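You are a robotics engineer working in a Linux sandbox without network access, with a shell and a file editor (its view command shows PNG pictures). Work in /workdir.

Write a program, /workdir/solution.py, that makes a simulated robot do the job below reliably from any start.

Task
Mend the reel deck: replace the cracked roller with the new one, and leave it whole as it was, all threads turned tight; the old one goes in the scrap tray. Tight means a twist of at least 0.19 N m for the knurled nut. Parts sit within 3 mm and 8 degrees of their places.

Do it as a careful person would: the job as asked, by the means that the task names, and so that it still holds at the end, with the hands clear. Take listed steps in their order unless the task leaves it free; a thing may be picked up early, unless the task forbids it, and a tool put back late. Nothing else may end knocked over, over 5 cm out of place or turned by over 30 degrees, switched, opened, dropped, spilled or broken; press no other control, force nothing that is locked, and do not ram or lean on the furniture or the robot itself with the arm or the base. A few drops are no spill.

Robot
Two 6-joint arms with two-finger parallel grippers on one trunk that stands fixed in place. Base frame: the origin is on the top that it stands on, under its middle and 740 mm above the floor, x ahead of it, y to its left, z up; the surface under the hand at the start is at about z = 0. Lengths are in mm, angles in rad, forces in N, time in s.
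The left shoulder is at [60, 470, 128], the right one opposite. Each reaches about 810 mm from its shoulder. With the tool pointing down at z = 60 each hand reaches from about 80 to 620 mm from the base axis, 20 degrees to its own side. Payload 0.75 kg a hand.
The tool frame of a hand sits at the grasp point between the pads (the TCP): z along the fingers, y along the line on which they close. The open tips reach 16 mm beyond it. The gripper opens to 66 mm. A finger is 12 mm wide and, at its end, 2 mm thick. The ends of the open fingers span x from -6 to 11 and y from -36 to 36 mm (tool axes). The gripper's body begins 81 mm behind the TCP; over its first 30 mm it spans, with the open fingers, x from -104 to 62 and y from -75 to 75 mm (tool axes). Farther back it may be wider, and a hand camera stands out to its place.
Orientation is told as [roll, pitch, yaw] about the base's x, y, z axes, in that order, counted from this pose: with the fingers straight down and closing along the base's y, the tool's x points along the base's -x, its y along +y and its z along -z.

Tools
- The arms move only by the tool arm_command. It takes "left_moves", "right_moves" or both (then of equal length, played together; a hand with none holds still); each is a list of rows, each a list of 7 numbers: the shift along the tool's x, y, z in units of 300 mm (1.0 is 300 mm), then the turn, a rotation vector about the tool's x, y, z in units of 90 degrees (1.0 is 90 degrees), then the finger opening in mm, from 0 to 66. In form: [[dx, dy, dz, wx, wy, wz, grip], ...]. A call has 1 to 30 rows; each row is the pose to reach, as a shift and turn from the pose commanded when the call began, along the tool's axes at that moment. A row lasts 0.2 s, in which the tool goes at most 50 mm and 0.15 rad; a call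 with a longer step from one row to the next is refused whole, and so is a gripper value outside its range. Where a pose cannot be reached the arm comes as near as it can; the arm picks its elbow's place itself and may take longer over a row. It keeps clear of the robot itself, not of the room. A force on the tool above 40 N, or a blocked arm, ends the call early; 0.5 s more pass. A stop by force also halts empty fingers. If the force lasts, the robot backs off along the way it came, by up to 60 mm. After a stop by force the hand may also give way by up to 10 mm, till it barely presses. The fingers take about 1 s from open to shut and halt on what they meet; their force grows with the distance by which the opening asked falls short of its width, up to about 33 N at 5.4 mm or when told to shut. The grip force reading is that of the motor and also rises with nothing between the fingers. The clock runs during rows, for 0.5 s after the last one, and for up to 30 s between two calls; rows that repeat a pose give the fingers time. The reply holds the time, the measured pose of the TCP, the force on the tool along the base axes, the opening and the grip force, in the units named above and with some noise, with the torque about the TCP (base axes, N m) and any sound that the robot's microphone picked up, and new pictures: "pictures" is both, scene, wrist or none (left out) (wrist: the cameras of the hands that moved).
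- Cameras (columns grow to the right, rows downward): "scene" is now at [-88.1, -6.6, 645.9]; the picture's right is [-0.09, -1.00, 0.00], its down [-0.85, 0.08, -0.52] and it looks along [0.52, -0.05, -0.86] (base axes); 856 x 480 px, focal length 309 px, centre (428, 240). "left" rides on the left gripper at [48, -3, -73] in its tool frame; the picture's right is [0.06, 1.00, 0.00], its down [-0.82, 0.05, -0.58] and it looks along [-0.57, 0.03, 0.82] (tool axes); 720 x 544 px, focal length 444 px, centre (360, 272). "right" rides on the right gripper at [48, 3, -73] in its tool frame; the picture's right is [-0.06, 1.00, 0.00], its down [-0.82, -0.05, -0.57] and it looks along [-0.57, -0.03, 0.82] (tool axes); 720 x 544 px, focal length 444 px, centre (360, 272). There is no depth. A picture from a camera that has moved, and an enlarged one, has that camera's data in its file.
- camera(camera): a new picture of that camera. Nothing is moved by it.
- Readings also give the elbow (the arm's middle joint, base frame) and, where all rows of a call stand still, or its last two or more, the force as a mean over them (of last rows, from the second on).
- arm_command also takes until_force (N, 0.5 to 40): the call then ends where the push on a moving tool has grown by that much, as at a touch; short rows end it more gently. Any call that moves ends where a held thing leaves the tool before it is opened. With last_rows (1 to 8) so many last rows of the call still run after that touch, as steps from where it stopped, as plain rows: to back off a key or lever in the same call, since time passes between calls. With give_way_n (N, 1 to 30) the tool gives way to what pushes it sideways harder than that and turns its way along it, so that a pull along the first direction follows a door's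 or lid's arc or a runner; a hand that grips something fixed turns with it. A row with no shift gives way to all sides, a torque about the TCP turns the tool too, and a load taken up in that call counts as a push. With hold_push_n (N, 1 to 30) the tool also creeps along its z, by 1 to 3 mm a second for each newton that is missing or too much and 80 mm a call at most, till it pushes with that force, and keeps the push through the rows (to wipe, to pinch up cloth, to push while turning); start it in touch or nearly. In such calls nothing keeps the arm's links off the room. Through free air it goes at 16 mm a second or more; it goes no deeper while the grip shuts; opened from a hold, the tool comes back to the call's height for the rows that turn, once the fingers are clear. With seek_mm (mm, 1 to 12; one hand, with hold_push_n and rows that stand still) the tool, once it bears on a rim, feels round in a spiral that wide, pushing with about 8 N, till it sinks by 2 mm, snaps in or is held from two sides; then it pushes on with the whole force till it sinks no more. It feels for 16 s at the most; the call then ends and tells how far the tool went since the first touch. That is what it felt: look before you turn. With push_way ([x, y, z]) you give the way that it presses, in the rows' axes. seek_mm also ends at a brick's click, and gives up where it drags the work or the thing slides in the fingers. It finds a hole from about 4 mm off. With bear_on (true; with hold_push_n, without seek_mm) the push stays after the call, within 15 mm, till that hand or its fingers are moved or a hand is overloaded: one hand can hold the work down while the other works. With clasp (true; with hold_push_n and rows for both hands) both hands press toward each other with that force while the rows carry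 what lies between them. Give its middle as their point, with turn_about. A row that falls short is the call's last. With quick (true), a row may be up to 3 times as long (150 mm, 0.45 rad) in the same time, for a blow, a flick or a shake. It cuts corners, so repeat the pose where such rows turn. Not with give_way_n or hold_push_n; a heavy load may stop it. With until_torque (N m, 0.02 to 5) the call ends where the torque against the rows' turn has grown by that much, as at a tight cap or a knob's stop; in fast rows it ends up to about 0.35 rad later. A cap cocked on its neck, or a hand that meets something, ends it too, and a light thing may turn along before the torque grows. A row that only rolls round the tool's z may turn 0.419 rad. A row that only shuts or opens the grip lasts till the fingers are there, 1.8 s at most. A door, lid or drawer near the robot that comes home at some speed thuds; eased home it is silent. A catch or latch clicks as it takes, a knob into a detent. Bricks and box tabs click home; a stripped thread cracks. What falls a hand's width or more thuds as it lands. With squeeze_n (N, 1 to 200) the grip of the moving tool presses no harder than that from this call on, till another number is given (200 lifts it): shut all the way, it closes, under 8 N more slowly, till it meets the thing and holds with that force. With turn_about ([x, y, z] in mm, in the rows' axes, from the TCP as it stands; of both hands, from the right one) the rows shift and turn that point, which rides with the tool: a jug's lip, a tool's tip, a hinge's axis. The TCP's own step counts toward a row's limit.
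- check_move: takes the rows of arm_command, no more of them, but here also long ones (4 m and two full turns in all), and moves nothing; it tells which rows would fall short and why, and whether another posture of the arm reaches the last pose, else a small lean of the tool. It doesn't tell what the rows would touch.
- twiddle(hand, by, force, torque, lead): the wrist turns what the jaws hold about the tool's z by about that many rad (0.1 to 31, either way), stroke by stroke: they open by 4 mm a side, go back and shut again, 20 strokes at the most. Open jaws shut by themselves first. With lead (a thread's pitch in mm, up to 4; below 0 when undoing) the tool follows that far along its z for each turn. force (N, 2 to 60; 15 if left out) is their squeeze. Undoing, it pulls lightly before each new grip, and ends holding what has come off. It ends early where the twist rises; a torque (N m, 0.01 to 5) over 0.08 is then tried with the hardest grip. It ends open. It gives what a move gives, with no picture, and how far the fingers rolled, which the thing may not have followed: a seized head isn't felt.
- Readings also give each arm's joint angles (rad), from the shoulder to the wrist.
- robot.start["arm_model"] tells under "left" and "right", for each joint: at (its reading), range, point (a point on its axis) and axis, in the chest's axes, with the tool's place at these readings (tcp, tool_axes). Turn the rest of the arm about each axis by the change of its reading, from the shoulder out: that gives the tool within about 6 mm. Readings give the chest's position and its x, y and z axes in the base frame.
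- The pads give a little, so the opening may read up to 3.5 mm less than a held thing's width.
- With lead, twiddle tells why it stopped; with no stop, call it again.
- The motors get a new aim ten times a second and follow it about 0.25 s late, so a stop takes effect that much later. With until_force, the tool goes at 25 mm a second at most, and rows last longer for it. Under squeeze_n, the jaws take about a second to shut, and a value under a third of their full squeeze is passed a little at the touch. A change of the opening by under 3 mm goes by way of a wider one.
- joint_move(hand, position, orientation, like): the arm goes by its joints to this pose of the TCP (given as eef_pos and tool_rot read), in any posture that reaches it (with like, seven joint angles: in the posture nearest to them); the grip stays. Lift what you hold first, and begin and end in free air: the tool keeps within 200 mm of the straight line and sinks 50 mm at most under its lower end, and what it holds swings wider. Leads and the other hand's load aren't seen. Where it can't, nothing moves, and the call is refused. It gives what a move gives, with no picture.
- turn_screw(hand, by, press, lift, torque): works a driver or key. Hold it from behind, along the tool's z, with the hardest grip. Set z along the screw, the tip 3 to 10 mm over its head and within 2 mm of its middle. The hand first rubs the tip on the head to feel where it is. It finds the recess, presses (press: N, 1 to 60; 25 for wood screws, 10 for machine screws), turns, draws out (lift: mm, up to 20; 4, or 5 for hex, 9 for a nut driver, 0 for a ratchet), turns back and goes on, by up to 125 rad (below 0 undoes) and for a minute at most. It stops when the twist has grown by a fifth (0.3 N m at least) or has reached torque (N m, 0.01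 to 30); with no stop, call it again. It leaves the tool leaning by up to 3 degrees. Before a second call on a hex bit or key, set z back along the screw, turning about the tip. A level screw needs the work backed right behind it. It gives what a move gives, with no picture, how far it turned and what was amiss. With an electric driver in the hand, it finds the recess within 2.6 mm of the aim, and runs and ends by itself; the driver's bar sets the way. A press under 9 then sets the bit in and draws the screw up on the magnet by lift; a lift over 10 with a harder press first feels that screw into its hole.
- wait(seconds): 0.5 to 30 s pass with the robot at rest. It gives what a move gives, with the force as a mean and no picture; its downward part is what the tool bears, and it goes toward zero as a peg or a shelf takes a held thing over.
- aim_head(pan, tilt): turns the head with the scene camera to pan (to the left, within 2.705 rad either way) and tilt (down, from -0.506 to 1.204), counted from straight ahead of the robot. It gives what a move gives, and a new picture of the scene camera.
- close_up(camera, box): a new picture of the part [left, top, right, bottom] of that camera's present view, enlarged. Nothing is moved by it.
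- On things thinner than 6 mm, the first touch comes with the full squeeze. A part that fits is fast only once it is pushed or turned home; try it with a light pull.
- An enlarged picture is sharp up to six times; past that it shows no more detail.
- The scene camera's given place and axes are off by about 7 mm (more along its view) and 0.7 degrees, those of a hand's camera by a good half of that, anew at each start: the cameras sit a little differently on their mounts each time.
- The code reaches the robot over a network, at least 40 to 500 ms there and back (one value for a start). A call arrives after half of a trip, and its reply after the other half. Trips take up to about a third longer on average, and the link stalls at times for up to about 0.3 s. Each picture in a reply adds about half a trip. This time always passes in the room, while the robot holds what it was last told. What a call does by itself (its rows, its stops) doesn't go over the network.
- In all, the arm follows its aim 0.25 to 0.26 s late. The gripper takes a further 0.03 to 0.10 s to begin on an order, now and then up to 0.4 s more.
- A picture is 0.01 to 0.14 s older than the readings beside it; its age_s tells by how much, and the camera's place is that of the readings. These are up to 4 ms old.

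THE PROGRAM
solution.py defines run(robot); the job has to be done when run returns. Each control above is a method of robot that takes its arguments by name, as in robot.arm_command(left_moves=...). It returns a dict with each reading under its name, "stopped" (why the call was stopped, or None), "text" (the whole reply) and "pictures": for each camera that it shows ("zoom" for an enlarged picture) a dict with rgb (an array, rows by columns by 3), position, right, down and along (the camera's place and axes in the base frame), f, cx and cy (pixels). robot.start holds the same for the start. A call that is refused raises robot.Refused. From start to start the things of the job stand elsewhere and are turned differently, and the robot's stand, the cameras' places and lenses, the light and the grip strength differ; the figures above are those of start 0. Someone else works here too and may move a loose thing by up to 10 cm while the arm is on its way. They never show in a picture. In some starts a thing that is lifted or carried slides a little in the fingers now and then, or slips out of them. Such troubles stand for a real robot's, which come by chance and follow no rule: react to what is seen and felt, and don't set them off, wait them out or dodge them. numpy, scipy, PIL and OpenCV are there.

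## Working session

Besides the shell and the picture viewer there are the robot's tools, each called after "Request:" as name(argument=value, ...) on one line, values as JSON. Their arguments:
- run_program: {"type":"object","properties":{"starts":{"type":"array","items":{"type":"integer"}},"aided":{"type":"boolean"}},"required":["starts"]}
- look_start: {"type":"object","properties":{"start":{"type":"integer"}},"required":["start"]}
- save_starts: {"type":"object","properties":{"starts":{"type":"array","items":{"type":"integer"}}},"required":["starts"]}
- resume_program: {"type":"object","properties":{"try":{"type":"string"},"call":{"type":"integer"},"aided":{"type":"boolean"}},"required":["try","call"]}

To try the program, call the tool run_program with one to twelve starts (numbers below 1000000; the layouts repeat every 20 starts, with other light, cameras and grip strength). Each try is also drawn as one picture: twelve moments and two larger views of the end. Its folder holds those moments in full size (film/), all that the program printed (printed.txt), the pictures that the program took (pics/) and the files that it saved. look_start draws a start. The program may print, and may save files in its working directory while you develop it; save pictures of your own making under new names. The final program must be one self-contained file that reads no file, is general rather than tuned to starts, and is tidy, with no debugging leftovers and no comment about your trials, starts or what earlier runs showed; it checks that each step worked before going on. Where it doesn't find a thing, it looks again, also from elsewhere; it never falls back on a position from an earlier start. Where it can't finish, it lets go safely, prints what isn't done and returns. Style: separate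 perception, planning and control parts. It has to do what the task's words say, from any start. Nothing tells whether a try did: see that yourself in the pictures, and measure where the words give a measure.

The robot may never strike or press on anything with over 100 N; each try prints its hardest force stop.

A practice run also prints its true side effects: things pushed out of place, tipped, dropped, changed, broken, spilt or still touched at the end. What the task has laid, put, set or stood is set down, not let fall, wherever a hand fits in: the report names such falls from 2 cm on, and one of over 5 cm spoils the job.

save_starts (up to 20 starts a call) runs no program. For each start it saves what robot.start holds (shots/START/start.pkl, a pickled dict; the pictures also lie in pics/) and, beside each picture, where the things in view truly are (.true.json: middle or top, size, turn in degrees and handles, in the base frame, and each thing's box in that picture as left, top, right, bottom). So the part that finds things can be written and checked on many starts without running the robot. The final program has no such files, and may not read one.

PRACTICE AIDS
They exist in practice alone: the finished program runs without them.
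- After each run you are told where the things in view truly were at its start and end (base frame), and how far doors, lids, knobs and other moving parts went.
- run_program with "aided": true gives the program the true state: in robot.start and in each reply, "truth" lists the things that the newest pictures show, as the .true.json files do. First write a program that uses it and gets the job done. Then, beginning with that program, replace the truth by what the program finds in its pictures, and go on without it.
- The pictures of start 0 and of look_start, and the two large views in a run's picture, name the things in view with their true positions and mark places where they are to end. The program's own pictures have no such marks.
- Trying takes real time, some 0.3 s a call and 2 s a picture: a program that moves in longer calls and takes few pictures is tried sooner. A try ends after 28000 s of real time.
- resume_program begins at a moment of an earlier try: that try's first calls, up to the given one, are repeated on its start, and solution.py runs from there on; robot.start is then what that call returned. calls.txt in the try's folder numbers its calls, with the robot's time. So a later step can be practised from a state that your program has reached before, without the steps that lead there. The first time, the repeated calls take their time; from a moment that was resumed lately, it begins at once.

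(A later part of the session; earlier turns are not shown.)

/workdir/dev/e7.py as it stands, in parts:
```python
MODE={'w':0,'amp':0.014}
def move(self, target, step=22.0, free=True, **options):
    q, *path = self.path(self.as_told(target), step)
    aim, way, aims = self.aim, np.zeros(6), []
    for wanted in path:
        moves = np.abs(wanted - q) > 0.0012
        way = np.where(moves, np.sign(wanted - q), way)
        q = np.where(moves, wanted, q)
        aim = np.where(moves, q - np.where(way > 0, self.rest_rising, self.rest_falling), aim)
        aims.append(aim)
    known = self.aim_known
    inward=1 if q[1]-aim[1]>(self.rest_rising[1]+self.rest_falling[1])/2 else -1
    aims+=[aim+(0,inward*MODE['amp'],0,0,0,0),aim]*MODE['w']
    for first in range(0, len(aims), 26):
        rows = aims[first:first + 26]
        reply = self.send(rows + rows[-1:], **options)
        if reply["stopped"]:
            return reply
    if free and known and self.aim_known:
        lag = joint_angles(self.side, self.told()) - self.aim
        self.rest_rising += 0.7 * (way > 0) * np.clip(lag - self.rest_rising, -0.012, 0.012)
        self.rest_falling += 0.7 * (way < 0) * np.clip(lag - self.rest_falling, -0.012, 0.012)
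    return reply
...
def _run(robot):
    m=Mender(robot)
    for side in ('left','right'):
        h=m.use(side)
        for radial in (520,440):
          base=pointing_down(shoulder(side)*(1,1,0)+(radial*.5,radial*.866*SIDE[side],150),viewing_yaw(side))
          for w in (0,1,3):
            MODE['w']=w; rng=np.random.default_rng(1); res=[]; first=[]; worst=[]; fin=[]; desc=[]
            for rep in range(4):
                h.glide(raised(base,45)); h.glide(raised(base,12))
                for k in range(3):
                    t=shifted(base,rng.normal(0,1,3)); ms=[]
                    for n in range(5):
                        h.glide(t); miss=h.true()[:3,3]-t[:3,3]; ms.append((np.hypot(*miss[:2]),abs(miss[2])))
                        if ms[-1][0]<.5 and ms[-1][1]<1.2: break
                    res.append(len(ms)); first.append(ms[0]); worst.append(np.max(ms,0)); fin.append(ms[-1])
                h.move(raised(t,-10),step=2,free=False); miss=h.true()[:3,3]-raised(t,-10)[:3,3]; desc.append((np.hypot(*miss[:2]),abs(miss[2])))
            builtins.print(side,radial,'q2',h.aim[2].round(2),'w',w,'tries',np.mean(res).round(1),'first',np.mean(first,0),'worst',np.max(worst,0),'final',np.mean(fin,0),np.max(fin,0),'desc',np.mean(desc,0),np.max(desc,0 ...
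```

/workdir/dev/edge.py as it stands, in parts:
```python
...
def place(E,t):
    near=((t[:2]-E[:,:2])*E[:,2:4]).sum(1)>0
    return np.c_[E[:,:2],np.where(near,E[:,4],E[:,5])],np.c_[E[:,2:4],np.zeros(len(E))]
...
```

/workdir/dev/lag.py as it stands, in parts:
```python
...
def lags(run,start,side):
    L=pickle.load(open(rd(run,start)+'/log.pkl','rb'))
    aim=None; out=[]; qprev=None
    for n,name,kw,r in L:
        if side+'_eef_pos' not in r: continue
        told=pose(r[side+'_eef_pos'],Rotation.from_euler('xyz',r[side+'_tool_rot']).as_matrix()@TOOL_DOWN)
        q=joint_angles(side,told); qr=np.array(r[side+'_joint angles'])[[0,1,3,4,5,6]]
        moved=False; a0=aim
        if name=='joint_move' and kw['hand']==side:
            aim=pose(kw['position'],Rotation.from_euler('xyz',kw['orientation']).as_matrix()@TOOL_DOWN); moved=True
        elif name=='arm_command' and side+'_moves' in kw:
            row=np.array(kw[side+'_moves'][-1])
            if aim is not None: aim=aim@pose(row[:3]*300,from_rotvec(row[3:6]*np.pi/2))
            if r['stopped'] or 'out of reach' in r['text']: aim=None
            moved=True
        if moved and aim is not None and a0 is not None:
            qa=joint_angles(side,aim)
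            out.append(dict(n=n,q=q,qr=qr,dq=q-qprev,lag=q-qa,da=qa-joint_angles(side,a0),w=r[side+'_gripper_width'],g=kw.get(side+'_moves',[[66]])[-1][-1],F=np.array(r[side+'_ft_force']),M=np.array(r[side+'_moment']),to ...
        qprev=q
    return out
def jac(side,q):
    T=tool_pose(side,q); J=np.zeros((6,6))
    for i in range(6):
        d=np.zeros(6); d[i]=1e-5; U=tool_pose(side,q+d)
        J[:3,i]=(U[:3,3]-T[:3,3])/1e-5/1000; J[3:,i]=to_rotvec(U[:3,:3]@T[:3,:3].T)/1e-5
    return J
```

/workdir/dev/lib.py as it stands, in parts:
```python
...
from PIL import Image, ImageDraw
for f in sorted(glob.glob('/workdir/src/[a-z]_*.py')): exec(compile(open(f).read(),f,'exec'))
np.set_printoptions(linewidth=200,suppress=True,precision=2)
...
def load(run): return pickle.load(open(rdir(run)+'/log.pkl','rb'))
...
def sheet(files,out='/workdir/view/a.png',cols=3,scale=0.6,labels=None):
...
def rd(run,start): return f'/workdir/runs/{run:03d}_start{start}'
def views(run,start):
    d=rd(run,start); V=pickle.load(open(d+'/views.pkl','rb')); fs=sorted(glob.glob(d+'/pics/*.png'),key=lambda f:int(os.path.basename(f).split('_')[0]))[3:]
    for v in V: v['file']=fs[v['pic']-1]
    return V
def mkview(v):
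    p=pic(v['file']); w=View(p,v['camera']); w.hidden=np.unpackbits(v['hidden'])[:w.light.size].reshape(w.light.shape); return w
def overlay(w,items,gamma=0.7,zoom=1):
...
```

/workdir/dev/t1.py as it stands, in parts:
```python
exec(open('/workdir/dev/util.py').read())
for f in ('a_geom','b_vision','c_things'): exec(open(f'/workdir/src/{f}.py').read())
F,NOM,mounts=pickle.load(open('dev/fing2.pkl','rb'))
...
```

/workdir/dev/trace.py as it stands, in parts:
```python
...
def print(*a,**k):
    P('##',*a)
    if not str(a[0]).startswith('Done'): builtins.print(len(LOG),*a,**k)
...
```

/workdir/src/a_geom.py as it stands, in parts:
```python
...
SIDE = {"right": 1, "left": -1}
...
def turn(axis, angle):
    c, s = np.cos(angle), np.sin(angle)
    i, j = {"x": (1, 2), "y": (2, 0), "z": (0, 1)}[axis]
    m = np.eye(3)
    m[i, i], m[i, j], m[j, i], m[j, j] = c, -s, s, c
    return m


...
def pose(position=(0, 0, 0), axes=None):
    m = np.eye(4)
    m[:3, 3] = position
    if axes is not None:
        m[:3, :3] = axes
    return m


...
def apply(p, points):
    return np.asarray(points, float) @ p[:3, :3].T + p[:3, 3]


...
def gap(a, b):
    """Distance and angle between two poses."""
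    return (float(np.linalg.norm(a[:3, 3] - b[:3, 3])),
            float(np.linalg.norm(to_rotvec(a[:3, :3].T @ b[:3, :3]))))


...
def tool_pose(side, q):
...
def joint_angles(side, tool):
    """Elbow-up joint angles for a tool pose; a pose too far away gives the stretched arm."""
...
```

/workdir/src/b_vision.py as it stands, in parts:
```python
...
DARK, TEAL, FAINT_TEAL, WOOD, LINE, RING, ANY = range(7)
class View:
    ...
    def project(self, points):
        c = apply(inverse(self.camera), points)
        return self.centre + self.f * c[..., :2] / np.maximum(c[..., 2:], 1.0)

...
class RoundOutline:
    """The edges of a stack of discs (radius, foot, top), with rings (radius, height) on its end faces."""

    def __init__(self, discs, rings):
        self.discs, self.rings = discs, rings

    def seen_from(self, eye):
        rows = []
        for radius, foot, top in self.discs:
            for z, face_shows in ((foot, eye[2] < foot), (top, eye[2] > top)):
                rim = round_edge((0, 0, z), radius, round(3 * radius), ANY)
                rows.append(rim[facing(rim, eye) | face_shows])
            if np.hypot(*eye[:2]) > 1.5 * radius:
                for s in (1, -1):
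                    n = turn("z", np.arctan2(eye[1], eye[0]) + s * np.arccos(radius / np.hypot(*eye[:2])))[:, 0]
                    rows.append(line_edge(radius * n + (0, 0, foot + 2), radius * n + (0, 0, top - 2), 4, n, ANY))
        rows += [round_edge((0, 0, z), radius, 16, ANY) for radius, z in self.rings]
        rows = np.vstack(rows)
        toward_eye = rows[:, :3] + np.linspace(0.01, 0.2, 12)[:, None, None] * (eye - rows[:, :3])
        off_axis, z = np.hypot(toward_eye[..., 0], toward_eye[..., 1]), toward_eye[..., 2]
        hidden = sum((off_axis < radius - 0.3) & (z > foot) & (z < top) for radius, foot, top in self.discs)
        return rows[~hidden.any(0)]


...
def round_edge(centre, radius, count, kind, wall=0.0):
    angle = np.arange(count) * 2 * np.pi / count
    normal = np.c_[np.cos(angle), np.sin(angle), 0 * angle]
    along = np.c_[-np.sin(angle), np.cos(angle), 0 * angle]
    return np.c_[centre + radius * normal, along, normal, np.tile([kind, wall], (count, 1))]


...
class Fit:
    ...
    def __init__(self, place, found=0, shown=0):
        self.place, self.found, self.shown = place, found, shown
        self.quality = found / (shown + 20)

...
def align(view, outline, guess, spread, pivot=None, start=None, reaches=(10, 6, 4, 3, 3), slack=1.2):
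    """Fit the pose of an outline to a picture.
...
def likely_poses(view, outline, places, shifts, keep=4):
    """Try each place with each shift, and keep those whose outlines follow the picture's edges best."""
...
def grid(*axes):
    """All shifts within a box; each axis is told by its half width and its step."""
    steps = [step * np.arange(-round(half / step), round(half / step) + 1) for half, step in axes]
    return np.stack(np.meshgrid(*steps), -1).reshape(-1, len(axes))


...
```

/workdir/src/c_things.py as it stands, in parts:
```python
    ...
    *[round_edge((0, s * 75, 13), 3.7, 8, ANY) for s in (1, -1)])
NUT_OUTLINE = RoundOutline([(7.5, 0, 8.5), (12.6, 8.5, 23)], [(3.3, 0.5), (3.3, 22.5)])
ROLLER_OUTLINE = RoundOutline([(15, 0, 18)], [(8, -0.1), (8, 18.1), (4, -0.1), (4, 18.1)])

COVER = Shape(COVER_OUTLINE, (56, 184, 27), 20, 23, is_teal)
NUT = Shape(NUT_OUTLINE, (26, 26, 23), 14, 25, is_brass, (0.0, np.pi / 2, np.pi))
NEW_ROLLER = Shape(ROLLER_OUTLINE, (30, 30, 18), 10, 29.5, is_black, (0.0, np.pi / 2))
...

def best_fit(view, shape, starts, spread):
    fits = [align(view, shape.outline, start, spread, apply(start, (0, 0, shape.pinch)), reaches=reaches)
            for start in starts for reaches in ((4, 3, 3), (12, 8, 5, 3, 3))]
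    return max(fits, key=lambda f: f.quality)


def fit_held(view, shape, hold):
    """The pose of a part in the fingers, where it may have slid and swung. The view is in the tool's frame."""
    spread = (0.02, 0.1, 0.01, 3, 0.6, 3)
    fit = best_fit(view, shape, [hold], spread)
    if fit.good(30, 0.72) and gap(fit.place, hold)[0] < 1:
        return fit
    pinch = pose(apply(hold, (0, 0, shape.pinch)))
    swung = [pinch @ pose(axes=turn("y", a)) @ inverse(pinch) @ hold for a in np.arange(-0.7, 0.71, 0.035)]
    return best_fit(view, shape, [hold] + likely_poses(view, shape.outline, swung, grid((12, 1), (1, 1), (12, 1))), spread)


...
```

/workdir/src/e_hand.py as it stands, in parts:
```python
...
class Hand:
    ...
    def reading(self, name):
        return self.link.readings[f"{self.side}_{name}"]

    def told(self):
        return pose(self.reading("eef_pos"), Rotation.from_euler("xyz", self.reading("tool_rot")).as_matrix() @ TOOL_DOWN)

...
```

Request:
run_program(starts=[4,1], aided=true)

```text
start 4: the program ran to its end; ended at 1310 s after 719 calls; force stops 0; side effects: none; picture: runs/014_start4/film.png
truly, at the start (base frame, mm): new roller middle [381.0, -307.0, 20.0], turned -8.0 degrees; head cover middle [328.0, 20.0, 94.0], turned -90.0 degrees; knurled nut middle [328.0, 95.0, 104.0], turned -90.0 degrees; knurled nut middle [328.0, -55.0, 104.0], turned -90.0 degrees; scrap tray inside top [326.0, 343.0, 4.0], turned -120.0 degrees; portable reel deck middle [370.0, 20.0, 52.0], turned -90.0 degrees; spares board middle [376.0, -325.0, 6.0], turned -90.0 degrees; scrap tray middle [326.0, 343.0, 15.0], turned -120.0 degrees; reel deck leaflet middle [656.0, -53.0, 133.0], turned -88.0 degrees
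truly, at the end (base frame, mm): new roller middle [381.0, -307.0, 20.0], turned -8.0 degrees; head cover middle [328.0, 20.0, 94.0], turned -90.0 degrees; knurled nut middle [328.0, 95.0, 104.0], turned -90.0 degrees; knurled nut middle [328.0, -55.0, 104.0], turned -90.0 degrees; scrap tray inside top [326.0, 343.0, 4.0], turned -120.0 degrees; portable reel deck middle [370.0, 20.0, 52.0], turned -90.0 degrees; scrap tray middle [326.0, 343.0, 15.0], turned -120.0 degrees; spares board middle [376.0, -325.0, 6.0], turned -90.0 degrees; reel deck leaflet middle [656.0, -53.0, 133.0], turned -88.0 degrees
left 520 q2 0.96 w 0 tries 4.6 first [1.61 1.76] worst [ 3.68 10.15] final [1.06 2.09] [2.86 4.55] desc [1.32 3.66] [1.9  5.93]
left 520 q2 0.96 w 1 tries 4.2 first [1.15 1.26] worst [2.11 4.95] final [0.64 0.98] [1.69 2.61] desc [0.93 0.87] [1.43 2.19]
left 520 q2 0.95 w 3 tries 4.4 first [0.65 1.21] worst [1.9  6.65] final [0.6  1.38] [1.79 4.71] desc [1.21 2.11] [1.44 5.94]
left 440 q2 1.47 w 0 tries 4.0 first [0.95 1.11] worst [2.34 3.61] final [0.63 0.86] [1.54 2.25] desc [1.59 2.62] [2.51 4.96]
left 440 q2 1.46 w 1 tries 4.7 first [0.85 1.  ] worst [2.18 3.39] final [0.64 0.77] [1.45 1.75] desc [1.04 1.66] [2.11 2.86]
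left 440 q2 1.45 w 3 tries 3.9 first [0.99 0.85] worst [2.24 2.45] final [0.41 0.5 ] [1.08 1.98] desc [0.89 0.98] [1.46 1.94]
right 520 q2 0.96 w 0 tries 4.0 first [1.27 2.01] worst [3.24 6.93] final [0.77 0.8 ] [2.04 2.24] desc [1.33 1.75] [1.75 2.64]
right 520 q2 0.95 w 1 tries 3.4 first [1.32 1.09] worst [2.47 3.65] final [0.56 0.83] [1.39 2.83] desc [1.11 2.37] [1.87 3.81]
right 520 q2 0.95 w 3 tries 4.2 first [0.92 2.06] worst [2.09 5.08] final [0.87 0.85] [2.02 2.28] desc [1.02 1.49] [1.32 3.21]
right 440 q2 1.45 w 0 tries 3.2 first [0.96 1.03] worst [2.22 3.35] final [0.59 0.77] [1.25 3.35] desc [1.16 0.41] [2.91 0.69]
right 440 q2 1.45 w 1 tries 3.6 first [0.92 1.18] worst [1.7  2.62] final [0.63 0.89] [1.43 1.69] desc [0.89 1.11] [1.37 1.46]
right 440 q2 1.45 w 3 tries 3.1 first [0.91 0.99] worst [2.49 2.64] final [0.56 1.08] [1.99 2.57] desc [0.61 0.75] [1.1  1.23]

start 1: the program ran to its end; ended at 1212 s after 717 calls; force stops 0; side effects: none; picture: runs/014_start1/film.png
truly, at the start (base frame, mm): new roller middle [362.0, -173.0, 20.0], turned -120.0 degrees; head cover middle [328.0, 20.0, 94.0], turned -90.0 degrees; knurled nut middle [328.0, 95.0, 104.0], turned -90.0 degrees; knurled nut middle [328.0, -55.0, 104.0], turned -90.0 degrees; scrap tray inside top [405.0, 362.0, 4.0], turned -100.0 degrees; portable reel deck middle [370.0, 20.0, 52.0], turned -90.0 degrees; spares board middle [359.0, -292.0, 6.0], turned -82.0 degrees; scrap tray middle [405.0, 362.0, 15.0], turned -100.0 degrees; reel deck leaflet middle [645.0, 98.0, 133.0], turned -88.0 degrees
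truly, at the end (base frame, mm): new roller middle [362.0, -173.0, 20.0], turned -120.0 degrees; head cover middle [328.0, 20.0, 94.0], turned -90.0 degrees; knurled nut middle [328.0, 95.0, 104.0], turned -90.0 degrees; knurled nut middle [328.0, -55.0, 104.0], turned -90.0 degrees; scrap tray inside top [405.0, 362.0, 4.0], turned -100.0 degrees; portable reel deck middle [370.0, 20.0, 52.0], turned -90.0 degrees; scrap tray middle [405.0, 362.0, 15.0], turned -100.0 degrees; spares board middle [359.0, -292.0, 6.0], turned -82.0 degrees; reel deck leaflet middle [645.0, 98.0, 133.0], turned -88.0 degrees
left 520 q2 0.97 w 0 tries 3.8 first [1.03 0.95] worst [3.25 5.31] final [0.44 0.78] [1.06 1.58] desc [0.76 2.68] [1.36 3.79]
left 520 q2 0.96 w 1 tries 4.2 first [1.12 1.22] worst [2.9  3.78] final [0.81 0.98] [1.95 3.19] desc [1.47 3.11] [2.05 6.84]
left 520 q2 0.96 w 3 tries 4.7 first [1.23 1.44] worst [2.96 4.66] final [0.98 1.58] [2.83 4.66] desc [0.88 1.67] [1.22 3.86]
left 440 q2 1.46 w 0 tries 3.8 first [0.86 0.87] worst [2.23 3.12] final [0.57 0.63] [1.74 1.35] desc [0.85 0.91] [1.29 1.64]
left 440 q2 1.47 w 1 tries 3.6 first [0.96 0.62] worst [1.97 2.04] final [0.72 0.6 ] [1.97 1.51] desc [0.52 1.44] [0.92 2.46]
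left 440 q2 1.46 w 3 tries 3.1 first [0.96 0.92] worst [2.41 4.03] final [0.3  0.73] [0.63 1.31] desc [0.85 0.52] [1.49 1.07]
right 520 q2 0.95 w 0 tries 4.5 first [1.37 1.89] worst [2.89 4.93] final [0.7  0.96] [1.7  2.61] desc [1.12 1.67] [1.66 2.47]
right 520 q2 0.95 w 1 tries 4.4 first [1.14 1.02] worst [3.4  4.32] final [0.74 1.06] [2.45 2.33] desc [0.86 0.86] [1.37 1.43]
right 520 q2 0.95 w 3 tries 3.2 first [0.93 1.16] worst [2.39 4.59] final [0.56 0.83] [1.41 2.01] desc [1.36 1.84] [1.69 3.34]
right 440 q2 1.46 w 0 tries 4.3 first [0.77 0.67] worst [2.35 4.35] final [1.02 1.33] [2.35 4.35] desc [0.97 0.52] [1.66 0.84]
right 440 q2 1.46 w 1 tries 3.4 first [0.99 1.22] worst [1.81 3.73] final [0.73 0.71] [1.6  1.65] desc [0.89 1.46] [1.18 2.86]
right 440 q2 1.45 w 3 tries 4.2 first [1.12 0.89] worst [2.36 2.29] final [0.54 0.66] [1.11 1.89] desc [1.08 1.23] [1.54 2.91]
```

```bash
cd /workdir && cat > /tmp/a.py <<'E'
exec(open('/workdir/dev/lag.py').read())
import builtins
src=open('/workdir/dev/e7.py').read().replace("    if free and known and self.aim_known:\n","    if free and known and self.aim_known:\n        REC.append(dict(side=self.side,way=way.copy(),q0=q0,want=q.copy(),aim=self.aim.copy(),q=joint_angles(self.side,self.told()),w=MODE['w'],F=np.array(self.reading('ft_force')),rr=self.rest_rising.copy(),rf=self.rest_falling.copy()))\n").replace("    aim, way, aims =","    q0=q.copy()\n    aim, way, aims =").replace("builtins.print(","(lambda *a:0)(")
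exec(src)
ALL={}
for st in (4,1):
    L=pickle.load(open(rd(14,st)+'/log.pkl','rb')); REC=[]
    class R:
        start=pickle.load(open(f'/workdir/shots/{st}/start.pkl','rb')); k=0
        class Refused(Exception): pass
        def __getattr__(s,name):
            def f(**kw):
                n,nm,kw0,r=L[s.k]; s.k+=1; assert nm==name,(n,nm,name); return r
            return f
    try: _run(R())
    except Exception as e: print('err',repr(e))
    print(len(REC)); ALL[st]=REC
pickle.dump(ALL,open('/tmp/rec.pkl','wb'))
for o in ALL[4][62:125]: print(o['w'],'want',((o['want']-o['q0'])*1000)[:5].round(),'got',((o['q']-o['q0'])*1000)[:5].round(),'lag',((o['q']-o['aim'])*1000)[:5].round(), 'miss',(tool_pose(o['side'],o['q'])-tool_pose(o['side'],o['want']))[:3,3].round(1))
E
python3 /tmp/a.py
```

```text
669
667
0 want [-4.  4. -8.  3.  0.] got [-1.  1. -4.  2.  1.] lag [ 5.  1. 22. -2. -4.] miss [-1.8  0.3  0.1]
0 want [-3.  3. -4.  0.  0.] got [ -2.   7. -13.  -1.   4.] lag [ 5.  6. 13. -3.  0.] miss [-0.  -0.9  0.5]
0 want [-1. -4.  8.  2. -5.] got [-2.  0. -1.  3.  2.] lag [ 4. 48. -4. -1. 10.] miss [ 0.6 -0.1  0.8]
1 want [   7.   24. -226.   -1.  206.] got [   3.   23. -234.   -2.  210.] lag [-5.  4.  8.  2. -1.] miss [2.1 0.9 2.9]
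1 want [   4.  -25.  164.    0. -134.] got [   5.  -27.  159.   -1. -136.] lag [-3. 45. -7.  1.  6.] miss [ 0.3 -1.1  2.9]
1 want [ -2.  -3.  54.   0. -41.] got [ -4.  -0.  61.   2. -46.] lag [ 2. 48.  2.  3.  2.] miss [ 0.5  0.7 -3.6]
1 want [ 2. -3. -7.  0.  5.] got [  3.  -5. -10.  -2.   6.] lag [-2. 45.  6.  1. -0.] miss [ 0.  -0.3  2.1]
1 want [ 0.  2.  3.  2. -2.] got [ 1. -0. 11.  4. -8.] lag [-1.  2.  8.  1. -3.] miss [-1.  -0.2 -1.1]
1 want [-2.  2. -8. -2.  6.] got [-1.  7. -5. -3.  9.] lag [ 3.  6. 10.  1.  2.] miss [-0.6  0.7 -2.9]
1 want [ 0. -4. -3.  0. -3.] got [ 0. -2.  1. -1. -2.] lag [ 4. 49. 13.  0. -1.] miss [-0.3  0.7 -2.4]
1 want [ 2. -7.  3.  2. -3.] got [ 4. -9.  3.  1. -4.] lag [ 0. 46.  5. -2. -2.] miss [-0.6 -0.6  1.4]
1 want [-2.  2.  0.  2.  0.] got [-5.  3.  7.  5. -4.] lag [ 0.  6. 12.  2. -6.] miss [ 0.6  0.9 -2.7]
1 want [ 3.  0. -7. -4.  5.] got [ 1.  1. -3. -3.  1.] lag [-2.  7. 16.  3. -3.] miss [ 0.7  0.3 -1.6]
1 want [ 2. -2. -4.  0.  4.] got [ 6. -0. -9. -2.  5.] lag [ 2. 48. 10.  1. -0.] miss [-1.2 -1.5  0.6]
1 want [-4. -2.  5.  0. -1.] got [-3. -3. -0.  1.  5.] lag [ 2. 46. -0.  2.  5.] miss [-0.7 -0.1  2.2]
1 want [-2.  4.  0.  0. -4.] got [ -1.  -1.  16.  -2. -11.] lag [ 3.  1. 16. -1. -4.] miss [-1.2  1.5 -2.2]
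1 want [ -1.   5. -17.   2.   7.] got [ -4.   7. -19.   2.   8.] lag [0. 4. 9. 1. 1.] miss [1.1 0.3 0.1]
1 want [ 2. -1.  3.  0. -1.] got [ 0. -7. 15. -1. -6.] lag [-1. 41. 14.  0. -6.] miss [ 0.2  2.  -1. ]
1 want [  2.   5. -13.   0.   5.] got [ 1.  0.  0.  2. -1.] lag [-1. -2. 22.  2. -5.] miss [-0.7  1.2 -1.1]
1 want [  0.   5. -13.   0.   6.] got [ -0.   9. -15.  -1.   7.] lag [-1.  3. 15.  1. -3.] miss [ 0.4 -0.3 -1.3]
1 want [  -1.   30. -237.    2.  203.] got [   0.   34. -241.   -0.  202.] lag [ 2.  6. 12. -1. -4.] miss [ 0.2 -1.  -0.8]
1 want [  -2.  -30.  160.    3. -130.] got [  -1.  -19.  145.    1. -116.] lag [ 3. 53. -6. -2.  9.] miss [ 0.2 -0.4 -0.8]
1 want [  0. -13.  58.   1. -54.] got [ -4.  -9.  47.   6. -51.] lag [ -1.  55. -10.   3.   6.] miss [ 1.9 -0.9  1.2]
1 want [ 3. -5. 12. -5. -3.] got [ 0. -5. 17. -6. -4.] lag [-3. 53. -2.  0.  4.] miss [ 1.1  1.5 -1.1]
1 want [ 3.  0. -5.  2.  1.] got [  4.  -0. -20.  -2.  13.] lag [-2. 52. -1. -2.  8.] miss [ 0.4 -0.1  4.6]
1 want [  0.   0.  15.   4. -12.] got [ -1.  -2.  18.   6. -13.] lag [-2. 50.  0.  1.  3.] miss [-0.3  0.4 -0. ]
1 want [ 0.  3. -4. -2.  1.] got [ 1.  4. -1. -3. -3.] lag [-2.  5.  8.  0. -0.] miss [ 0.1 -0.4 -0.9]
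1 want [ 0. -2.  4.  0.  0.] got [  0. -10.  14.  -0.  -5.] lag [-1. 44.  9. -0. -5.] miss [-0.7  1.   1.3]
1 want [  0.   8. -10.   1.   5.] got [-1.  5. -1.  3.  1.] lag [-2.  2. 16.  2. -2.] miss [-0.5  1.  -1.2]
1 want [ 1.  3. -9. -1.  3.] got [ 0.  2. -8. -1.  1.] lag [-3.  2. 14.  0. -3.] miss [ 0.5 -0.   0.2]
1 want [0. 0. 0. 0. 2.] got [ 1.  1. -1. -0. -0.] lag [-2.  4. 13.  0. -5.] miss [-0.1 -0.9 -0.4]
1 want [0. 0. 0. 0. 3.] got [ 2. -0.  2. -1.  3.] lag [-0.  3. 15. -1. -4.] miss [-0.8  0.2 -0.4]
1 want [-4.  2. -7.  0.  2.] got [-2.  3. -9. -0.  6.] lag [ 5.  4. 11. -1. -0.] miss [-1.2 -0.3  0.1]
1 want [-2.  0.  2.  0. -4.] got [-4.  8. -4.  2.  1.] lag [ 2. 12.  0.  2.  8.] miss [ 0.6 -0.2 -2.2]
1 want [ 2. -9.  6.  0. -4.] got [ 2. -3.  3. -3. -5.] lag [-2. 53. -1. -1.  6.] miss [ 0.7 -0.6 -2. ]
1 want [ 0. -6.  3.  1.  0.] got [ 0. -9.  7.  1. -6.] lag [-2. 48.  4.  1. -0.] miss [ 0.1 -0.3  0.3]
1 want [ 0.  3. -4.  0.  7.] got [ 1.  6. -1. -2. -1.] lag [-1.  6. 15. -1. -9.] miss [ 0.6 -0.7 -2.6]
1 want [   0.   34. -237.    0.  216.] got [   2.   29. -228.   -1.  214.] lag [ 1.  0. 23.  0. -8.] miss [-1.6  0.6 -0. ]
1 want [  -2.  -21.  148.    0. -130.] got [  -3.  -15.  135.   -1. -127.] lag [  2.  55. -10.  -1.   8.] miss [ 1.5 -1.4  0.8]
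1 want [  2. -10.  60.   2. -45.] got [  5. -20.  72.   1. -55.] lag [ 0. 43.  7. -0. -2.] miss [-1.3  0.1  1.6]
1 want [ -3.  10. -12.   1.   9.] got [ -1.  11. -17.   2.  15.] lag [ 4.  3. 16.  1. -2.] miss [-1.  -0.4  0.8]
1 want [-2.  0.  5.  0. -5.] got [ -3.   2.  11.   1. -11.] lag [ 2.  5.  8.  2. -4.] miss [ 0.4  0.3 -2.7]
1 want [ 1. -3. -6. -2.  5.] got [  0.  -2. -16.   1.  11.] lag [-2. 47.  7.  3.  2.] miss [ 0.4 -0.7  2.5]
1 want [ 0.  0. 10. -3. -5.] got [ 2. -1.  9. -5. -4.] lag [ 0. 46.  6.  0. -1.] miss [-0.6 -0.1  0.8]
1 want [-3. -5.  6.  2. -2.] got [-2. -5.  6.  2. -1.] lag [ 4. 46.  6.  1. -1.] miss [-0.6 -0.3  0.3]
1 want [-1.  0.  0.  0.  0.] got [-1. -1. -1. -2.  4.] lag [ 4. 46.  5. -1.  4.] miss [-0.2  0.8  0.5]
1 want [ 0.  0.  0.  2. -5.] got [-1. -1. -0. -0.  1.] lag [ 3. 45.  5. -1.  5.] miss [0.3 1.6 0.5]
1 want [ 0.  2.  1.  2. -6.] got [-1.  4.  1.  4. -9.] lag [2. 5. 5. 1. 1.] miss [ 0.3 -0.5 -0.9]
1 want [ 2. -2.  0. -2.  2.] got [ 2. -3.  1. -2. -2.] lag [-0. 45.  6.  1. -4.] miss [-0.1 -0.7  0.2]
1 want [ 6.  8. -9.  0.  5.] got [ 6. -1.  2. -3.  2.] lag [-1. -5. 22. -2. -6.] miss [-0.1  1.9  1.2]
1 want [  0.   9. -12.   3.   4.] got [  1.  18. -20.   2.  11.] lag [-1.  7. 10.  0.  3.] miss [-0.1 -0.4 -2.1]
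1 want [ 0. -9.  8.  0. -7.] got [  1. -12.  14.  -1. -13.] lag [-0. 42. 11. -1. -4.] miss [-0.1 -0.   0.1]
1 want [  -7.   26. -230.    0.  206.] got [  -7.   34. -244.    3.  211.] lag [ 3. 13. -2.  3.  6.] miss [ 0.5 -1.5 -0. ]
1 want [   0.  -34.  172.   -2. -136.] got [  -2.  -28.  161.   -0. -129.] lag [ 2. 50. -1.  3.  5.] miss [ 0.7 -0.3 -0.3]
1 want [  2. -12.  59.  -2. -51.] got [  3. -15.  64.  -3. -55.] lag [-1. 44.  7.  1. -2.] miss [0.2 0.2 0.5]
1 want [ -3.  16. -23.   2.  11.] got [ -4.  10. -15.   4.   8.] lag [ 3.  5. 13.  2.  0.] miss [-0.4  0.8  0.3]
1 want [ 0.  5. -8. -2.  4.] got [-0.  2. -4. -1.  0.] lag [ 2.  3. 14.  2. -2.] miss [-0.1  0.1  0.5]
1 want [ 0. -4.  5.  0.  1.] got [ 1.  1.  2. -2.  2.] lag [ 3. 50.  2.  0.  0.] miss [ 0.3 -0.4 -1.6]
1 want [ 0. -5.  3.  0.  0.] got [-1. -7.  7.  1.  4.] lag [ 2. 46.  7.  1.  4.] miss [-0.4  1.4  0.3]
1 want [ 0.  3. -3.  0. -5.] got [ -1.  -1.   4.  -3. -12.] lag [ 1.  0. 20. -1. -8.] miss [ 0.9  0.4 -0.1]
1 want [ 0.  4. -7.  2.  8.] got [ 0.  5. -8.  2.  2.] lag [ 1.  2. 17.  1. -6.] miss [ 0.5 -1.2 -0.3]
1 want [0. 0. 0. 0. 6.] got [ 0.  3. -7. -1.  5.] lag [ 2.  6. 10.  0. -5.] miss [ 0.9 -1.2  0.2]
3 want [   2.   27. -228.    2.  196.] got [   4.   34. -244.    4.  202.] lag [1. 8. 1. 3. 2.] miss [-0.3 -1.8  1.4]
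```

```bash
cd /workdir && cat > /tmp/a.py <<'E'
exec(open('/workdir/dev/lag.py').read())
ALL=pickle.load(open('/tmp/rec.pkl','rb'))
def ev(gb,gw,proj=0):
    E=[]
    for st,R in ALL.items():
      for side in SIDE:
        rr=np.array([-2.0, 10.0, 0.0, -3.0, -3.0, -4.0])/1000; rf=np.array([2.0, 38.0, 8.0, 3.0, 3.0, 4.0])/1000
        k=0
        for o in R:
            if o['side']!=side: continue
            k+=1
            way=o['way']; lag=o['q']-o['aim']; pred=np.where(way>0,rr,rf); r=(lag-pred)*(way!=0)
            if 'J' not in o: o['J']=jac(side,o['q'])
            e=(o['J']@r)[:3]*1000
            if k>12 and abs(o['want']-o['q0']).max()<0.1: E.append((np.hypot(*e[:2]),abs(e[2]),o['q'][2],o['w']))
            r=r.clip(-.012,.012); a,b=(max(gb,gb),max(gw,1/(k/2+1)))
            rr=rr+r*np.where(way>0,b,a); rf=rf+r*np.where(way<0,b,a)
    E=np.array(E); s=E[:,2]<1.2
    return np.sqrt((E[s,:2]**2).mean(0)),np.sqrt((E[~s,:2]**2).mean(0)),[np.sqrt((E[E[:,3]==w,:2]**2).mean(0)) for w in(0,1,3)]
for gb,gw in((0,.7),(0,.5),(0,.35),(0,.2),(0,.1),(.1,.2),(.2,.3),(.3,.5),(.2,.2),(.4,.4)): print(gb,gw,*ev(gb,gw))
E
python3 /tmp/a.py
```

```text
0 0.7 [1.11 1.76] [0.95 1.1 ] [array([1.13, 1.51]), array([1.02, 1.4 ]), array([0.96, 1.51])]
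0 0.5 [1.07 1.65] [0.91 1.06] [array([1.11, 1.46]), array([0.97, 1.31]), array([0.9, 1.4])]
0 0.35 [1.06 1.6 ] [0.9  1.06] [array([1.12, 1.47]), array([0.96, 1.26]), array([0.86, 1.34])]
0 0.2 [1.08 1.6 ] [0.92 1.12] [array([1.19, 1.58]), array([0.96, 1.26]), array([0.84, 1.31])]
0 0.1 [1.13 1.67] [0.97 1.26] [array([1.28, 1.77]), array([0.98, 1.31]), array([0.87, 1.33])]
0.1 0.2 [1.11 1.58] [0.94 1.16] [array([1.22, 1.53]), array([0.97, 1.3 ]), array([0.88, 1.34])]
0.2 0.3 [1.1  1.59] [0.94 1.13] [array([1.19, 1.49]), array([0.98, 1.3 ]), array([0.88, 1.35])]
0.3 0.5 [1.05 1.56] [0.93 1.04] [array([1.11, 1.35]), array([0.98, 1.29]), array([0.88, 1.36])]
0.2 0.2 [1.4  2.98] [1.29 1.69] [array([1.5 , 2.17]), array([1.26, 2.54]), array([1.28, 2.55])]
0.4 0.4 [1.32 3.91] [1.22 2.25] [array([1.46, 2.96]), array([1.22, 3.36]), array([1.13, 3.25])]
```

```bash
cd /workdir && ls runs/013_start2 runs/013_start9; head -12 runs/013_start9/calls.txt; sed -n 175,190p runs/013_start9/calls.txt | cut -c1-160; cat > /tmp/a.py <<'E'
exec(open('/workdir/dev/lib.py').read())
from collections import defaultdict
D=defaultdict(list)
for s in range(1,13):
    for v in views(13,s):
        D[v['fn'],v['args'][0] if isinstance(v['args'][0],str) else '','scene' if 'zoom' in v['file'] else 'hand'].append((v['found']/max(v['shown'],1),v['shown']))
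for k,x in sorted(D.items()): x=np.array(x); print(k,len(x),np.percentile(x[:,0],[0,2,10,50,90]),np.percentile(x[:,1],[0,50]))
E
python3 /tmp/a.py
```

```text
runs/013_start2:
calls.txt
film
film.png
log.pkl
pics
printed.txt
snaps.pkl
solution.py
views.pkl

runs/013_start9:
calls.txt
film
film.png
log.pkl
pics
printed.txt
snaps.pkl
solution.py
views.pkl
1 1.6 s aim_head
2 2.9 s joint_move
3 6.6 s arm_command
4 7.8 s arm_command
5 8.9 s joint_move
6 12.8 s arm_command
7 13.1 s close_up
8 13.8 s close_up
9 16.1 s arm_command
10 19.9 s arm_command
11 20.3 s camera
12 22.3 s arm_command
175 327.8 s arm_command
176 329.5 s arm_command
177 330.9 s arm_command
178 333.0 s arm_command
179 333.4 s camera
180 333.9 s close_up
181 337.1 s arm_command
182 338.8 s arm_command
183 339.9 s joint_move
184 343.5 s arm_command
185 343.9 s close_up
186 344.4 s close_up
187 348.9 s arm_command
188 350.8 s arm_command
189 351.2 s camera
190 352.6 s arm_command
('fit_cover', '', 'scene') 66 [0.65 0.72 0.77 0.83 0.86] [84. 84.]
('fit_deck', 'CLOSED_DECK', 'hand') 327 [0.65 0.77 0.86 0.93 0.97] [ 69. 148.]
('fit_deck', 'CLOSED_DECK', 'scene') 12 [0.87 0.87 0.88 0.91 0.94] [356. 356.]
('fit_deck', 'DECK', 'hand') 69 [0.88 0.91 0.93 0.96 0.99] [43. 78.]
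('fit_deck', 'DECK', 'scene') 66 [0.68 0.71 0.73 0.85 0.98] [272. 272.]
('fit_fallen', 'NEW_ROLLER', 'scene') 17 [0.16 0.18 0.28 0.44 0.66] [ 87. 107.]
('fit_fallen', 'NUT', 'hand') 4 [0.4  0.4  0.4  0.48 0.58] [63. 83.]
('fit_fallen', 'NUT', 'scene') 6 [0.37 0.38 0.42 0.53 0.65] [93. 94.]
('fit_fallen', 'OLD_ROLLER', 'hand') 13 [0.63 0.65 0.68 0.7  0.75] [102. 103.]
('fit_held', 'COVER', 'hand') 72 [0.73 0.76 0.77 0.82 0.85] [55. 57.]
('fit_held', 'NEW_ROLLER', 'hand') 43 [0.66 0.67 0.68 0.73 0.77] [76. 78.]
('fit_held', 'NUT', 'hand') 126 [0.48 0.56 0.61 0.85 0.94] [52. 53.]
('fit_held', 'OLD_ROLLER', 'hand') 24 [0.64 0.65 0.69 0.74 0.77] [75. 77.]
('fit_resting', 'COVER', 'hand') 54 [0.79 0.8  0.82 0.88 0.95] [70. 79.]
('fit_resting', 'COVER', 'scene') 66 [0.69 0.72 0.74 0.79 0.86] [140. 140.]
('fit_resting', 'NEW_ROLLER', 'hand') 32 [0.77 0.77 0.79 0.82 0.86] [102. 103.]
('fit_resting', 'NEW_ROLLER', 'scene') 25 [0.06 0.07 0.1  0.19 0.85] [106. 107.]
('fit_resting', 'NUT', 'hand') 204 [0.18 0.74 0.78 0.88 0.96] [77. 78.]
('fit_resting', 'NUT', 'scene') 6 [0.41 0.42 0.42 0.51 0.62] [87.  92.5]
('fit_resting', 'OLD_ROLLER', 'hand') 38 [0.66 0.67 0.68 0.75 0.79] [101. 103.]
```

```bash
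cd /workdir && cat > /tmp/a.py <<'E'
exec(open('/workdir/dev/lib.py').read())
ims=[];labs=[]
def add(v,s):
    w=mkview(v); sh=globals()[v['args'][0]]
    o=overlay(w,[(w,sh.outline,v['place'])],zoom=3,gamma=.55)
    u,vv=np.round(w.project(apply(v['place'],(0,0,10)))*3).astype(int); o=cv2.copyMakeBorder(o,240,240,240,240,cv2.BORDER_CONSTANT)
    ims.append(o[vv:vv+480,u:u+480]); labs.append(f"{s} {v['call']} {v['fn']} {v['found']}/{v['shown']}")
A=[(v['found']/max(v['shown'],1),s,v) for s in range(1,13) for v in views(13,s)]
for fn,sh,n in(('fit_resting','OLD_ROLLER',2),('fit_resting','NEW_ROLLER',2),('fit_held','NUT',4)):
    B=sorted([a for a in A if a[2]['fn']==fn and a[2]['args'][0]==sh and 'zoom' not in a[2]['file']],key=lambda a:a[0])
    for a in B[:3*n:3]: add(a[2],a[1])
sheet(ims,cols=4,scale=1,labels=labs)
E
python3 /tmp/a.py
```

```text
(no output)
```

View /workdir/view/a.png

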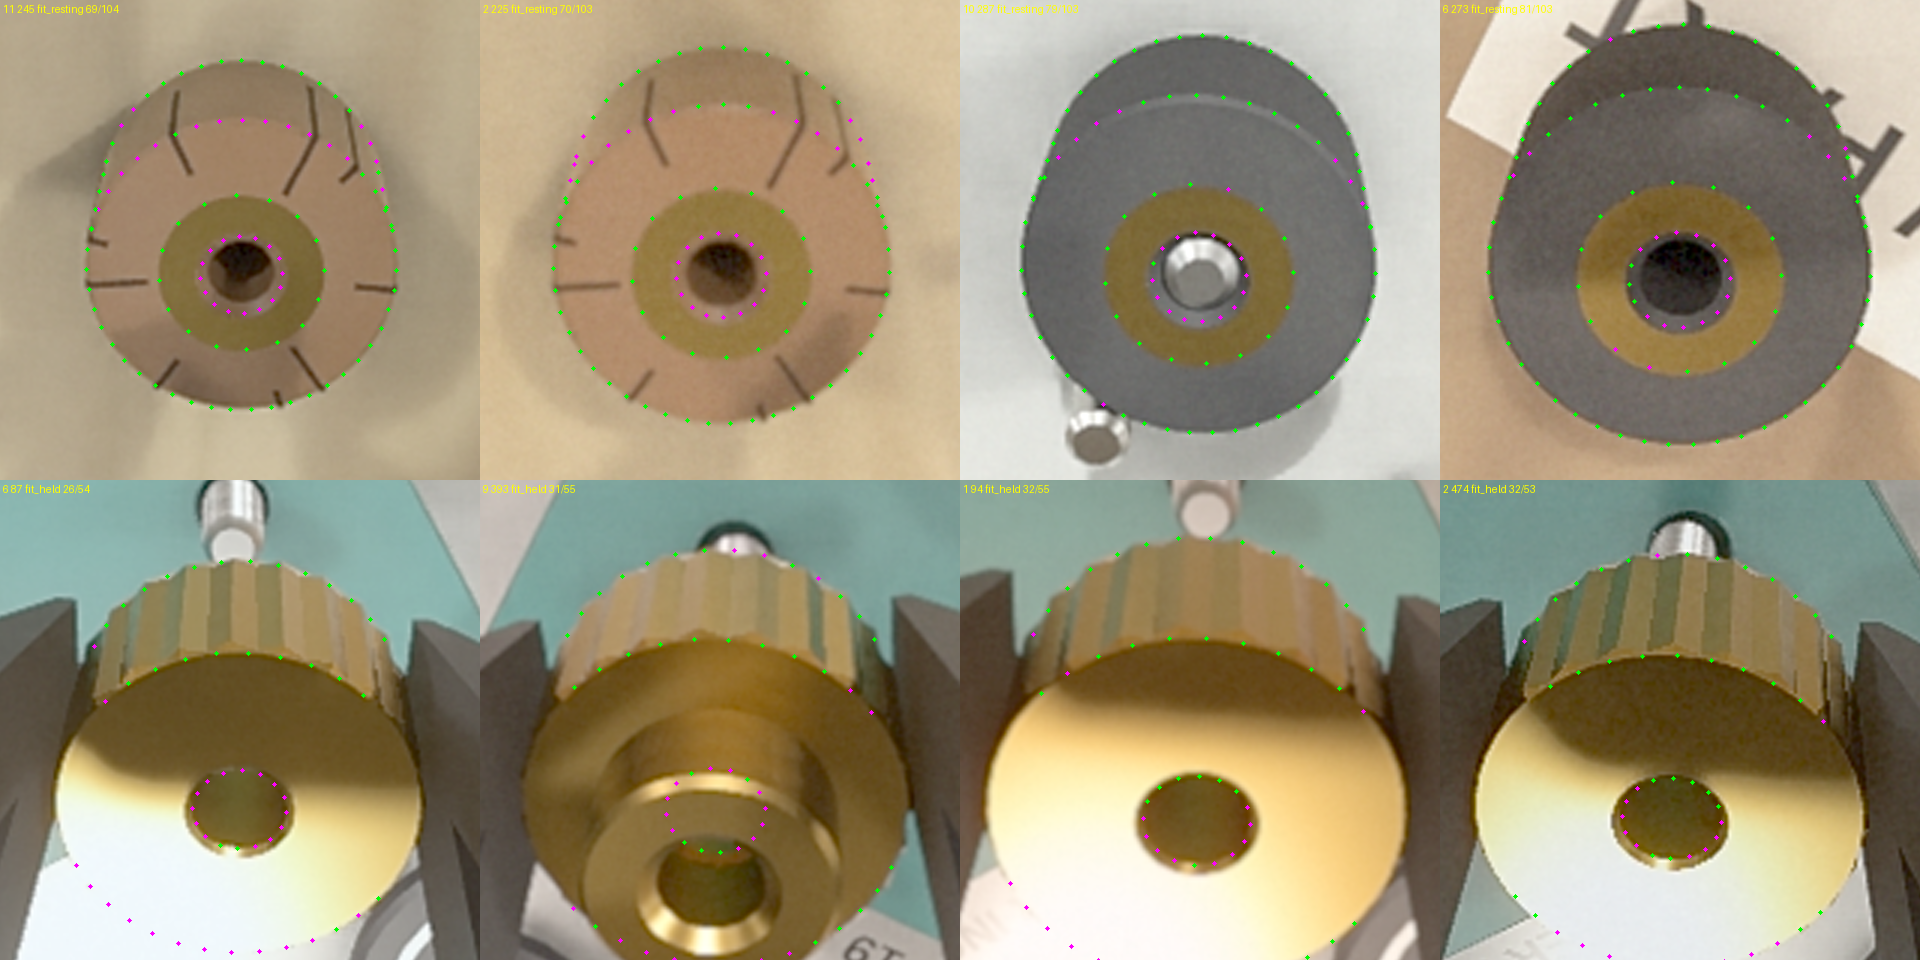

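```bash
cd /workdir && python3 - <<'E'
import re
def sub(f,a,b,n=1):
    s=open(f).read(); assert s.count(a)>=1,(f,a); assert n==0 or s.count(a)==n,(f,a,s.count(a)); open(f,'w').write(s.replace(a,b))
B,C,D,E_,F,G=['src/'+x+'.py' for x in('b_vision','c_things','d_plan','e_hand','f_job','g_mend')]
sub(B,'''    """The edges of a stack of discs (radius, foot, top), with rings (radius, height) on its end faces."""

    def __init__(self, discs, rings):
        self.discs, self.rings = discs, rings
''','''    """The edges of a stack of discs (radius, foot, top), with rings on its end faces."""

    def __init__(self, discs, rings):
        self.discs, self.rings = discs, rings
''')
sub(B,'''        rows += [round_edge((0, 0, z), radius, 16, ANY) for radius, z in self.rings]
        rows = np.vstack(rows)
        toward_eye = rows[:, :3] + np.linspace(0.01, 0.2, 12)[:, None, None] * (eye - rows[:, :3])
''','''        rows = np.vstack(rows + self.rings)
        rays = (eye - rows[:, :3]) / np.linalg.norm(eye - rows[:, :3], axis=1, keepdims=True)
        toward_eye = rows[:, :3] + np.arange(2.5, 30, 2)[:, None, None] * rays
''')
sub(C,'''NUT_OUTLINE = RoundOutline([(7.5, 0, 8.5), (12.6, 8.5, 23)], [(3.3, 0.5), (3.3, 22.5)])
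ROLLER_OUTLINE = RoundOutline([(15, 0, 18)], [(8, -0.1), (8, 18.1), (4, -0.1), (4, 18.1)])
''','''NUT_OUTLINE = RoundOutline([(8, 0.3, 9), (12.7, 9, 23)], [
    round_edge((0, 0, 1.1), 3.2, 24, DARK), round_edge((0, 0, 22.8), 3.45, 24, DARK)])
ROLLER_OUTLINE = RoundOutline([(15, 0, 18)], [
    round_edge((0, 0, z), radius, 16, ANY) for radius, z in ((8, -0.1), (8, 18.1), (3.3, 1.2), (3.3, 16.8))])
''')
sub(C,'(0.0, np.pi / 2, np.pi))','(0.0, 1.1, np.pi / 2, np.pi))')
E
cat > /tmp/a.py <<'E'
exec(open('/workdir/dev/lib.py').read())
from collections import defaultdict
import time
D=defaultdict(list)
for s in range(1,13):
    for k,v in enumerate(views(13,s)):
        if v['fn'] in('fit_resting','fit_held') and v['args'][0] in('NUT','OLD_ROLLER','NEW_ROLLER') and 'zoom' not in v['file'] and k%2==0 and v['found']>.45*v['shown']:
            w=mkview(v); sh=globals()[v['args'][0]]
            f=globals()[v['fn']](w,sh,*v['args'][1:])
            flip=''
            if sh is NUT and v['fn']=='fit_resting':
                g=best_fit(w,sh,[f.place@pose((0,0,32),turn('x',np.pi))],(.05,.05,.05,4,4,4))
                up=not(s in(3,9) and (v['place'][2,3]<-5 or 80<v['place'][2,3]<88))
                D['true-up' if up else 'true-down'].append((f.quality,g.quality,f.quality-g.quality))
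                if not up: print(s,v['call'],f.found,f.shown,g.found,g.shown,g.place[2,3].round(1)); continue
            D[v['fn'],v['args'][0]].append((f.found/f.shown,f.shown,(f.place-v['place'])[2,3]))
for k,x in D.items(): x=np.array(x); print(k,len(x),*[np.percentile(x[:,i],[0,2,10,50,100]) for i in range(3)])
E
time python3 /tmp/a.py
```

```text
3 182 67 86 99 129 21.2
9 189 67 87 100 129 22.1
9 196 66 86 98 128 23.3
9 377 66 85 100 127 22.3
9 416 35 86 59 126 118.6
('fit_held', 'NUT') 75 [0.43 0.5  0.55 0.77 1.  ] [60. 60. 60. 61. 66.] [-4.52 -1.88 -0.25  0.24  1.5 ]
('fit_resting', 'OLD_ROLLER') 14 [0.74 0.74 0.76 0.79 0.87] [102.  102.  102.3 103.  104. ] [-0.12 -0.12 -0.11 -0.04  0.03]
('fit_held', 'OLD_ROLLER') 14 [0.74 0.75 0.75 0.83 0.87] [75.   75.26 76.3  77.   79.  ] [-0.13 -0.12 -0.05  0.06  1.1 ]
('fit_resting', 'NEW_ROLLER') 16 [0.82 0.83 0.84 0.89 0.94] [102. 102. 102. 103. 104.] [-0.14 -0.14 -0.11 -0.06  0.02]
('fit_held', 'NEW_ROLLER') 17 [0.74 0.74 0.76 0.81 0.91] [76.   76.32 77.   77.   80.  ] [-0.24 -0.21 -0.12 -0.01  0.81]
true-up 41 [0.53 0.54 0.61 0.74 0.8 ] [0.34 0.34 0.34 0.39 0.44] [0.17 0.18 0.26 0.35 0.39]
('fit_resting', 'NUT') 41 [0.65 0.66 0.76 0.91 0.99] [85. 85. 85. 86. 87.] [-0.99 -0.96 -0.93 -0.6  -0.05]
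true-down 5 [0.33 0.35 0.45 0.63 0.63] [0.4  0.42 0.51 0.66 0.68] [-0.07 -0.07 -0.07 -0.04 -0.03]
real	0m32.830s
user	0m31.653s
sys	0m1.220s
```

```bash
cd /workdir && cat > dev/sub.py <<'E'
def sub(f,a,b,n=1):
    s=open(f).read(); assert s.count(a)>=1,(f,a); assert n==0 or s.count(a)==n,(f,a,s.count(a)); open(f,'w').write(s.replace(a,b))
A,B,C,D,E_,F,G=['/workdir/src/'+x+'.py' for x in('a_geom','b_vision','c_things','d_plan','e_hand','f_job','g_mend')]
T='/workdir/dev/trace.py'
E
python3 - <<'E'
exec(open('dev/sub.py').read())
sub(B,"self.quality = found / (shown + 20)","self.quality = found - shown / 2")
sub(C,'''def best_fit(view, shape, starts, spread):
    fits = [align(view, shape.outline, start, spread, apply(start, (0, 0, shape.pinch)), reaches=reaches)
''','''def best_fit(view, shape, starts, spread, slack=1.2):
    fits = [align(view, shape.outline, start, spread, apply(start, (0, 0, shape.pinch)), reaches=reaches, slack=slack)
''')
sub(C,'''    spread = (0.02, 0.1, 0.01, 3, 0.6, 3)
    fit = best_fit(view, shape, [hold], spread)
''','''    spread, slack = (0.02, 0.1, 0.01, 3, 0.6, 3), 1.8 if shape.is_round else 1.2
    fit = best_fit(view, shape, [hold], spread, slack)
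''')
sub(C,'''    return best_fit(view, shape, [hold] + likely_poses(view, shape.outline, swung, grid((12, 1), (1, 1), (12, 1))), spread)
''','''    starts = likely_poses(view, shape.outline, swung, grid((12, 1), (1, 1), (12, 1)))
    return best_fit(view, shape, [hold] + starts, spread, slack)
''')
E
cat > /tmp/a.py <<'E'
exec(open('/workdir/dev/lib.py').read())
from collections import defaultdict
import time
for ring in ((22.8,3.45),(23,3.6),(22.5,3.25)):
  NUT_OUTLINE.rings[1]=round_edge((0,0,ring[0]),ring[1],24,DARK)
  D=defaultdict(list)
  for s in (1,2,4,6,7,10,11,12):
    for k,v in enumerate(views(13,s)):
        if v['fn'] in('fit_resting','fit_held') and v['args'][0]=='NUT' and 'zoom' not in v['file'] and (k%4==0 or v['fn']=='fit_held'):
            w=mkview(v); f=globals()[v['fn']](w,NUT,*v['args'][1:])
            D[v['fn']].append((f.found/f.shown,np.hypot(*(f.place-v['place'])[:2,3]),(f.place-v['place'])[2,3],np.degrees(gap(f.place,v['place'])[1])))
  for k,x in D.items(): x=np.array(x); print(ring,k,len(x),*[np.percentile(x[:,i],[0,10,50,90,100]) for i in range(4)])
E
time python3 /tmp/a.py
```

```text
(22.8, 3.45) fit_held 112 [0.6  0.7  0.85 0.98 1.  ] [0.02 0.06 0.14 0.34 0.67] [-1.64 -0.1   0.24  0.45  0.77] [0.05 0.23 0.58 0.89 2.17]
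(22.8, 3.45) fit_resting 18 [0.65 0.78 0.9  0.95 0.95] [0.07 0.09 0.17 0.22 0.31] [-0.99 -0.94 -0.6  -0.33 -0.05] [0.16 0.2  0.3  0.36 1.54]
(23, 3.6) fit_held 112 [0.67 0.75 0.86 0.98 1.  ] [0.03 0.08 0.18 0.36 0.56] [-0.54 -0.19  0.25  0.47  1.48] [0.14 0.31 0.63 1.   2.19]
(23, 3.6) fit_resting 18 [0.7  0.73 0.81 0.95 0.95] [0.02 0.08 0.13 0.2  0.21] [-1.02 -1.   -0.57 -0.34 -0.09] [0.22 0.26 0.35 0.6  0.68]
(22.5, 3.25) fit_held 112 [0.54 0.59 0.79 0.97 1.  ] [0.05 0.08 0.19 0.36 1.25] [-3.24 -0.16  0.07  0.24  1.95] [0.19 0.43 0.67 0.96 1.9 ]
(22.5, 3.25) fit_resting 18 [0.64 0.69 0.87 0.95 0.97] [0.01 0.02 0.08 0.19 0.3 ] [-0.76 -0.62 -0.39 -0.2  -0.01] [0.19 0.24 0.42 0.54 1.48]
real	1m15.877s
user	1m14.143s
sys	0m1.880s
```

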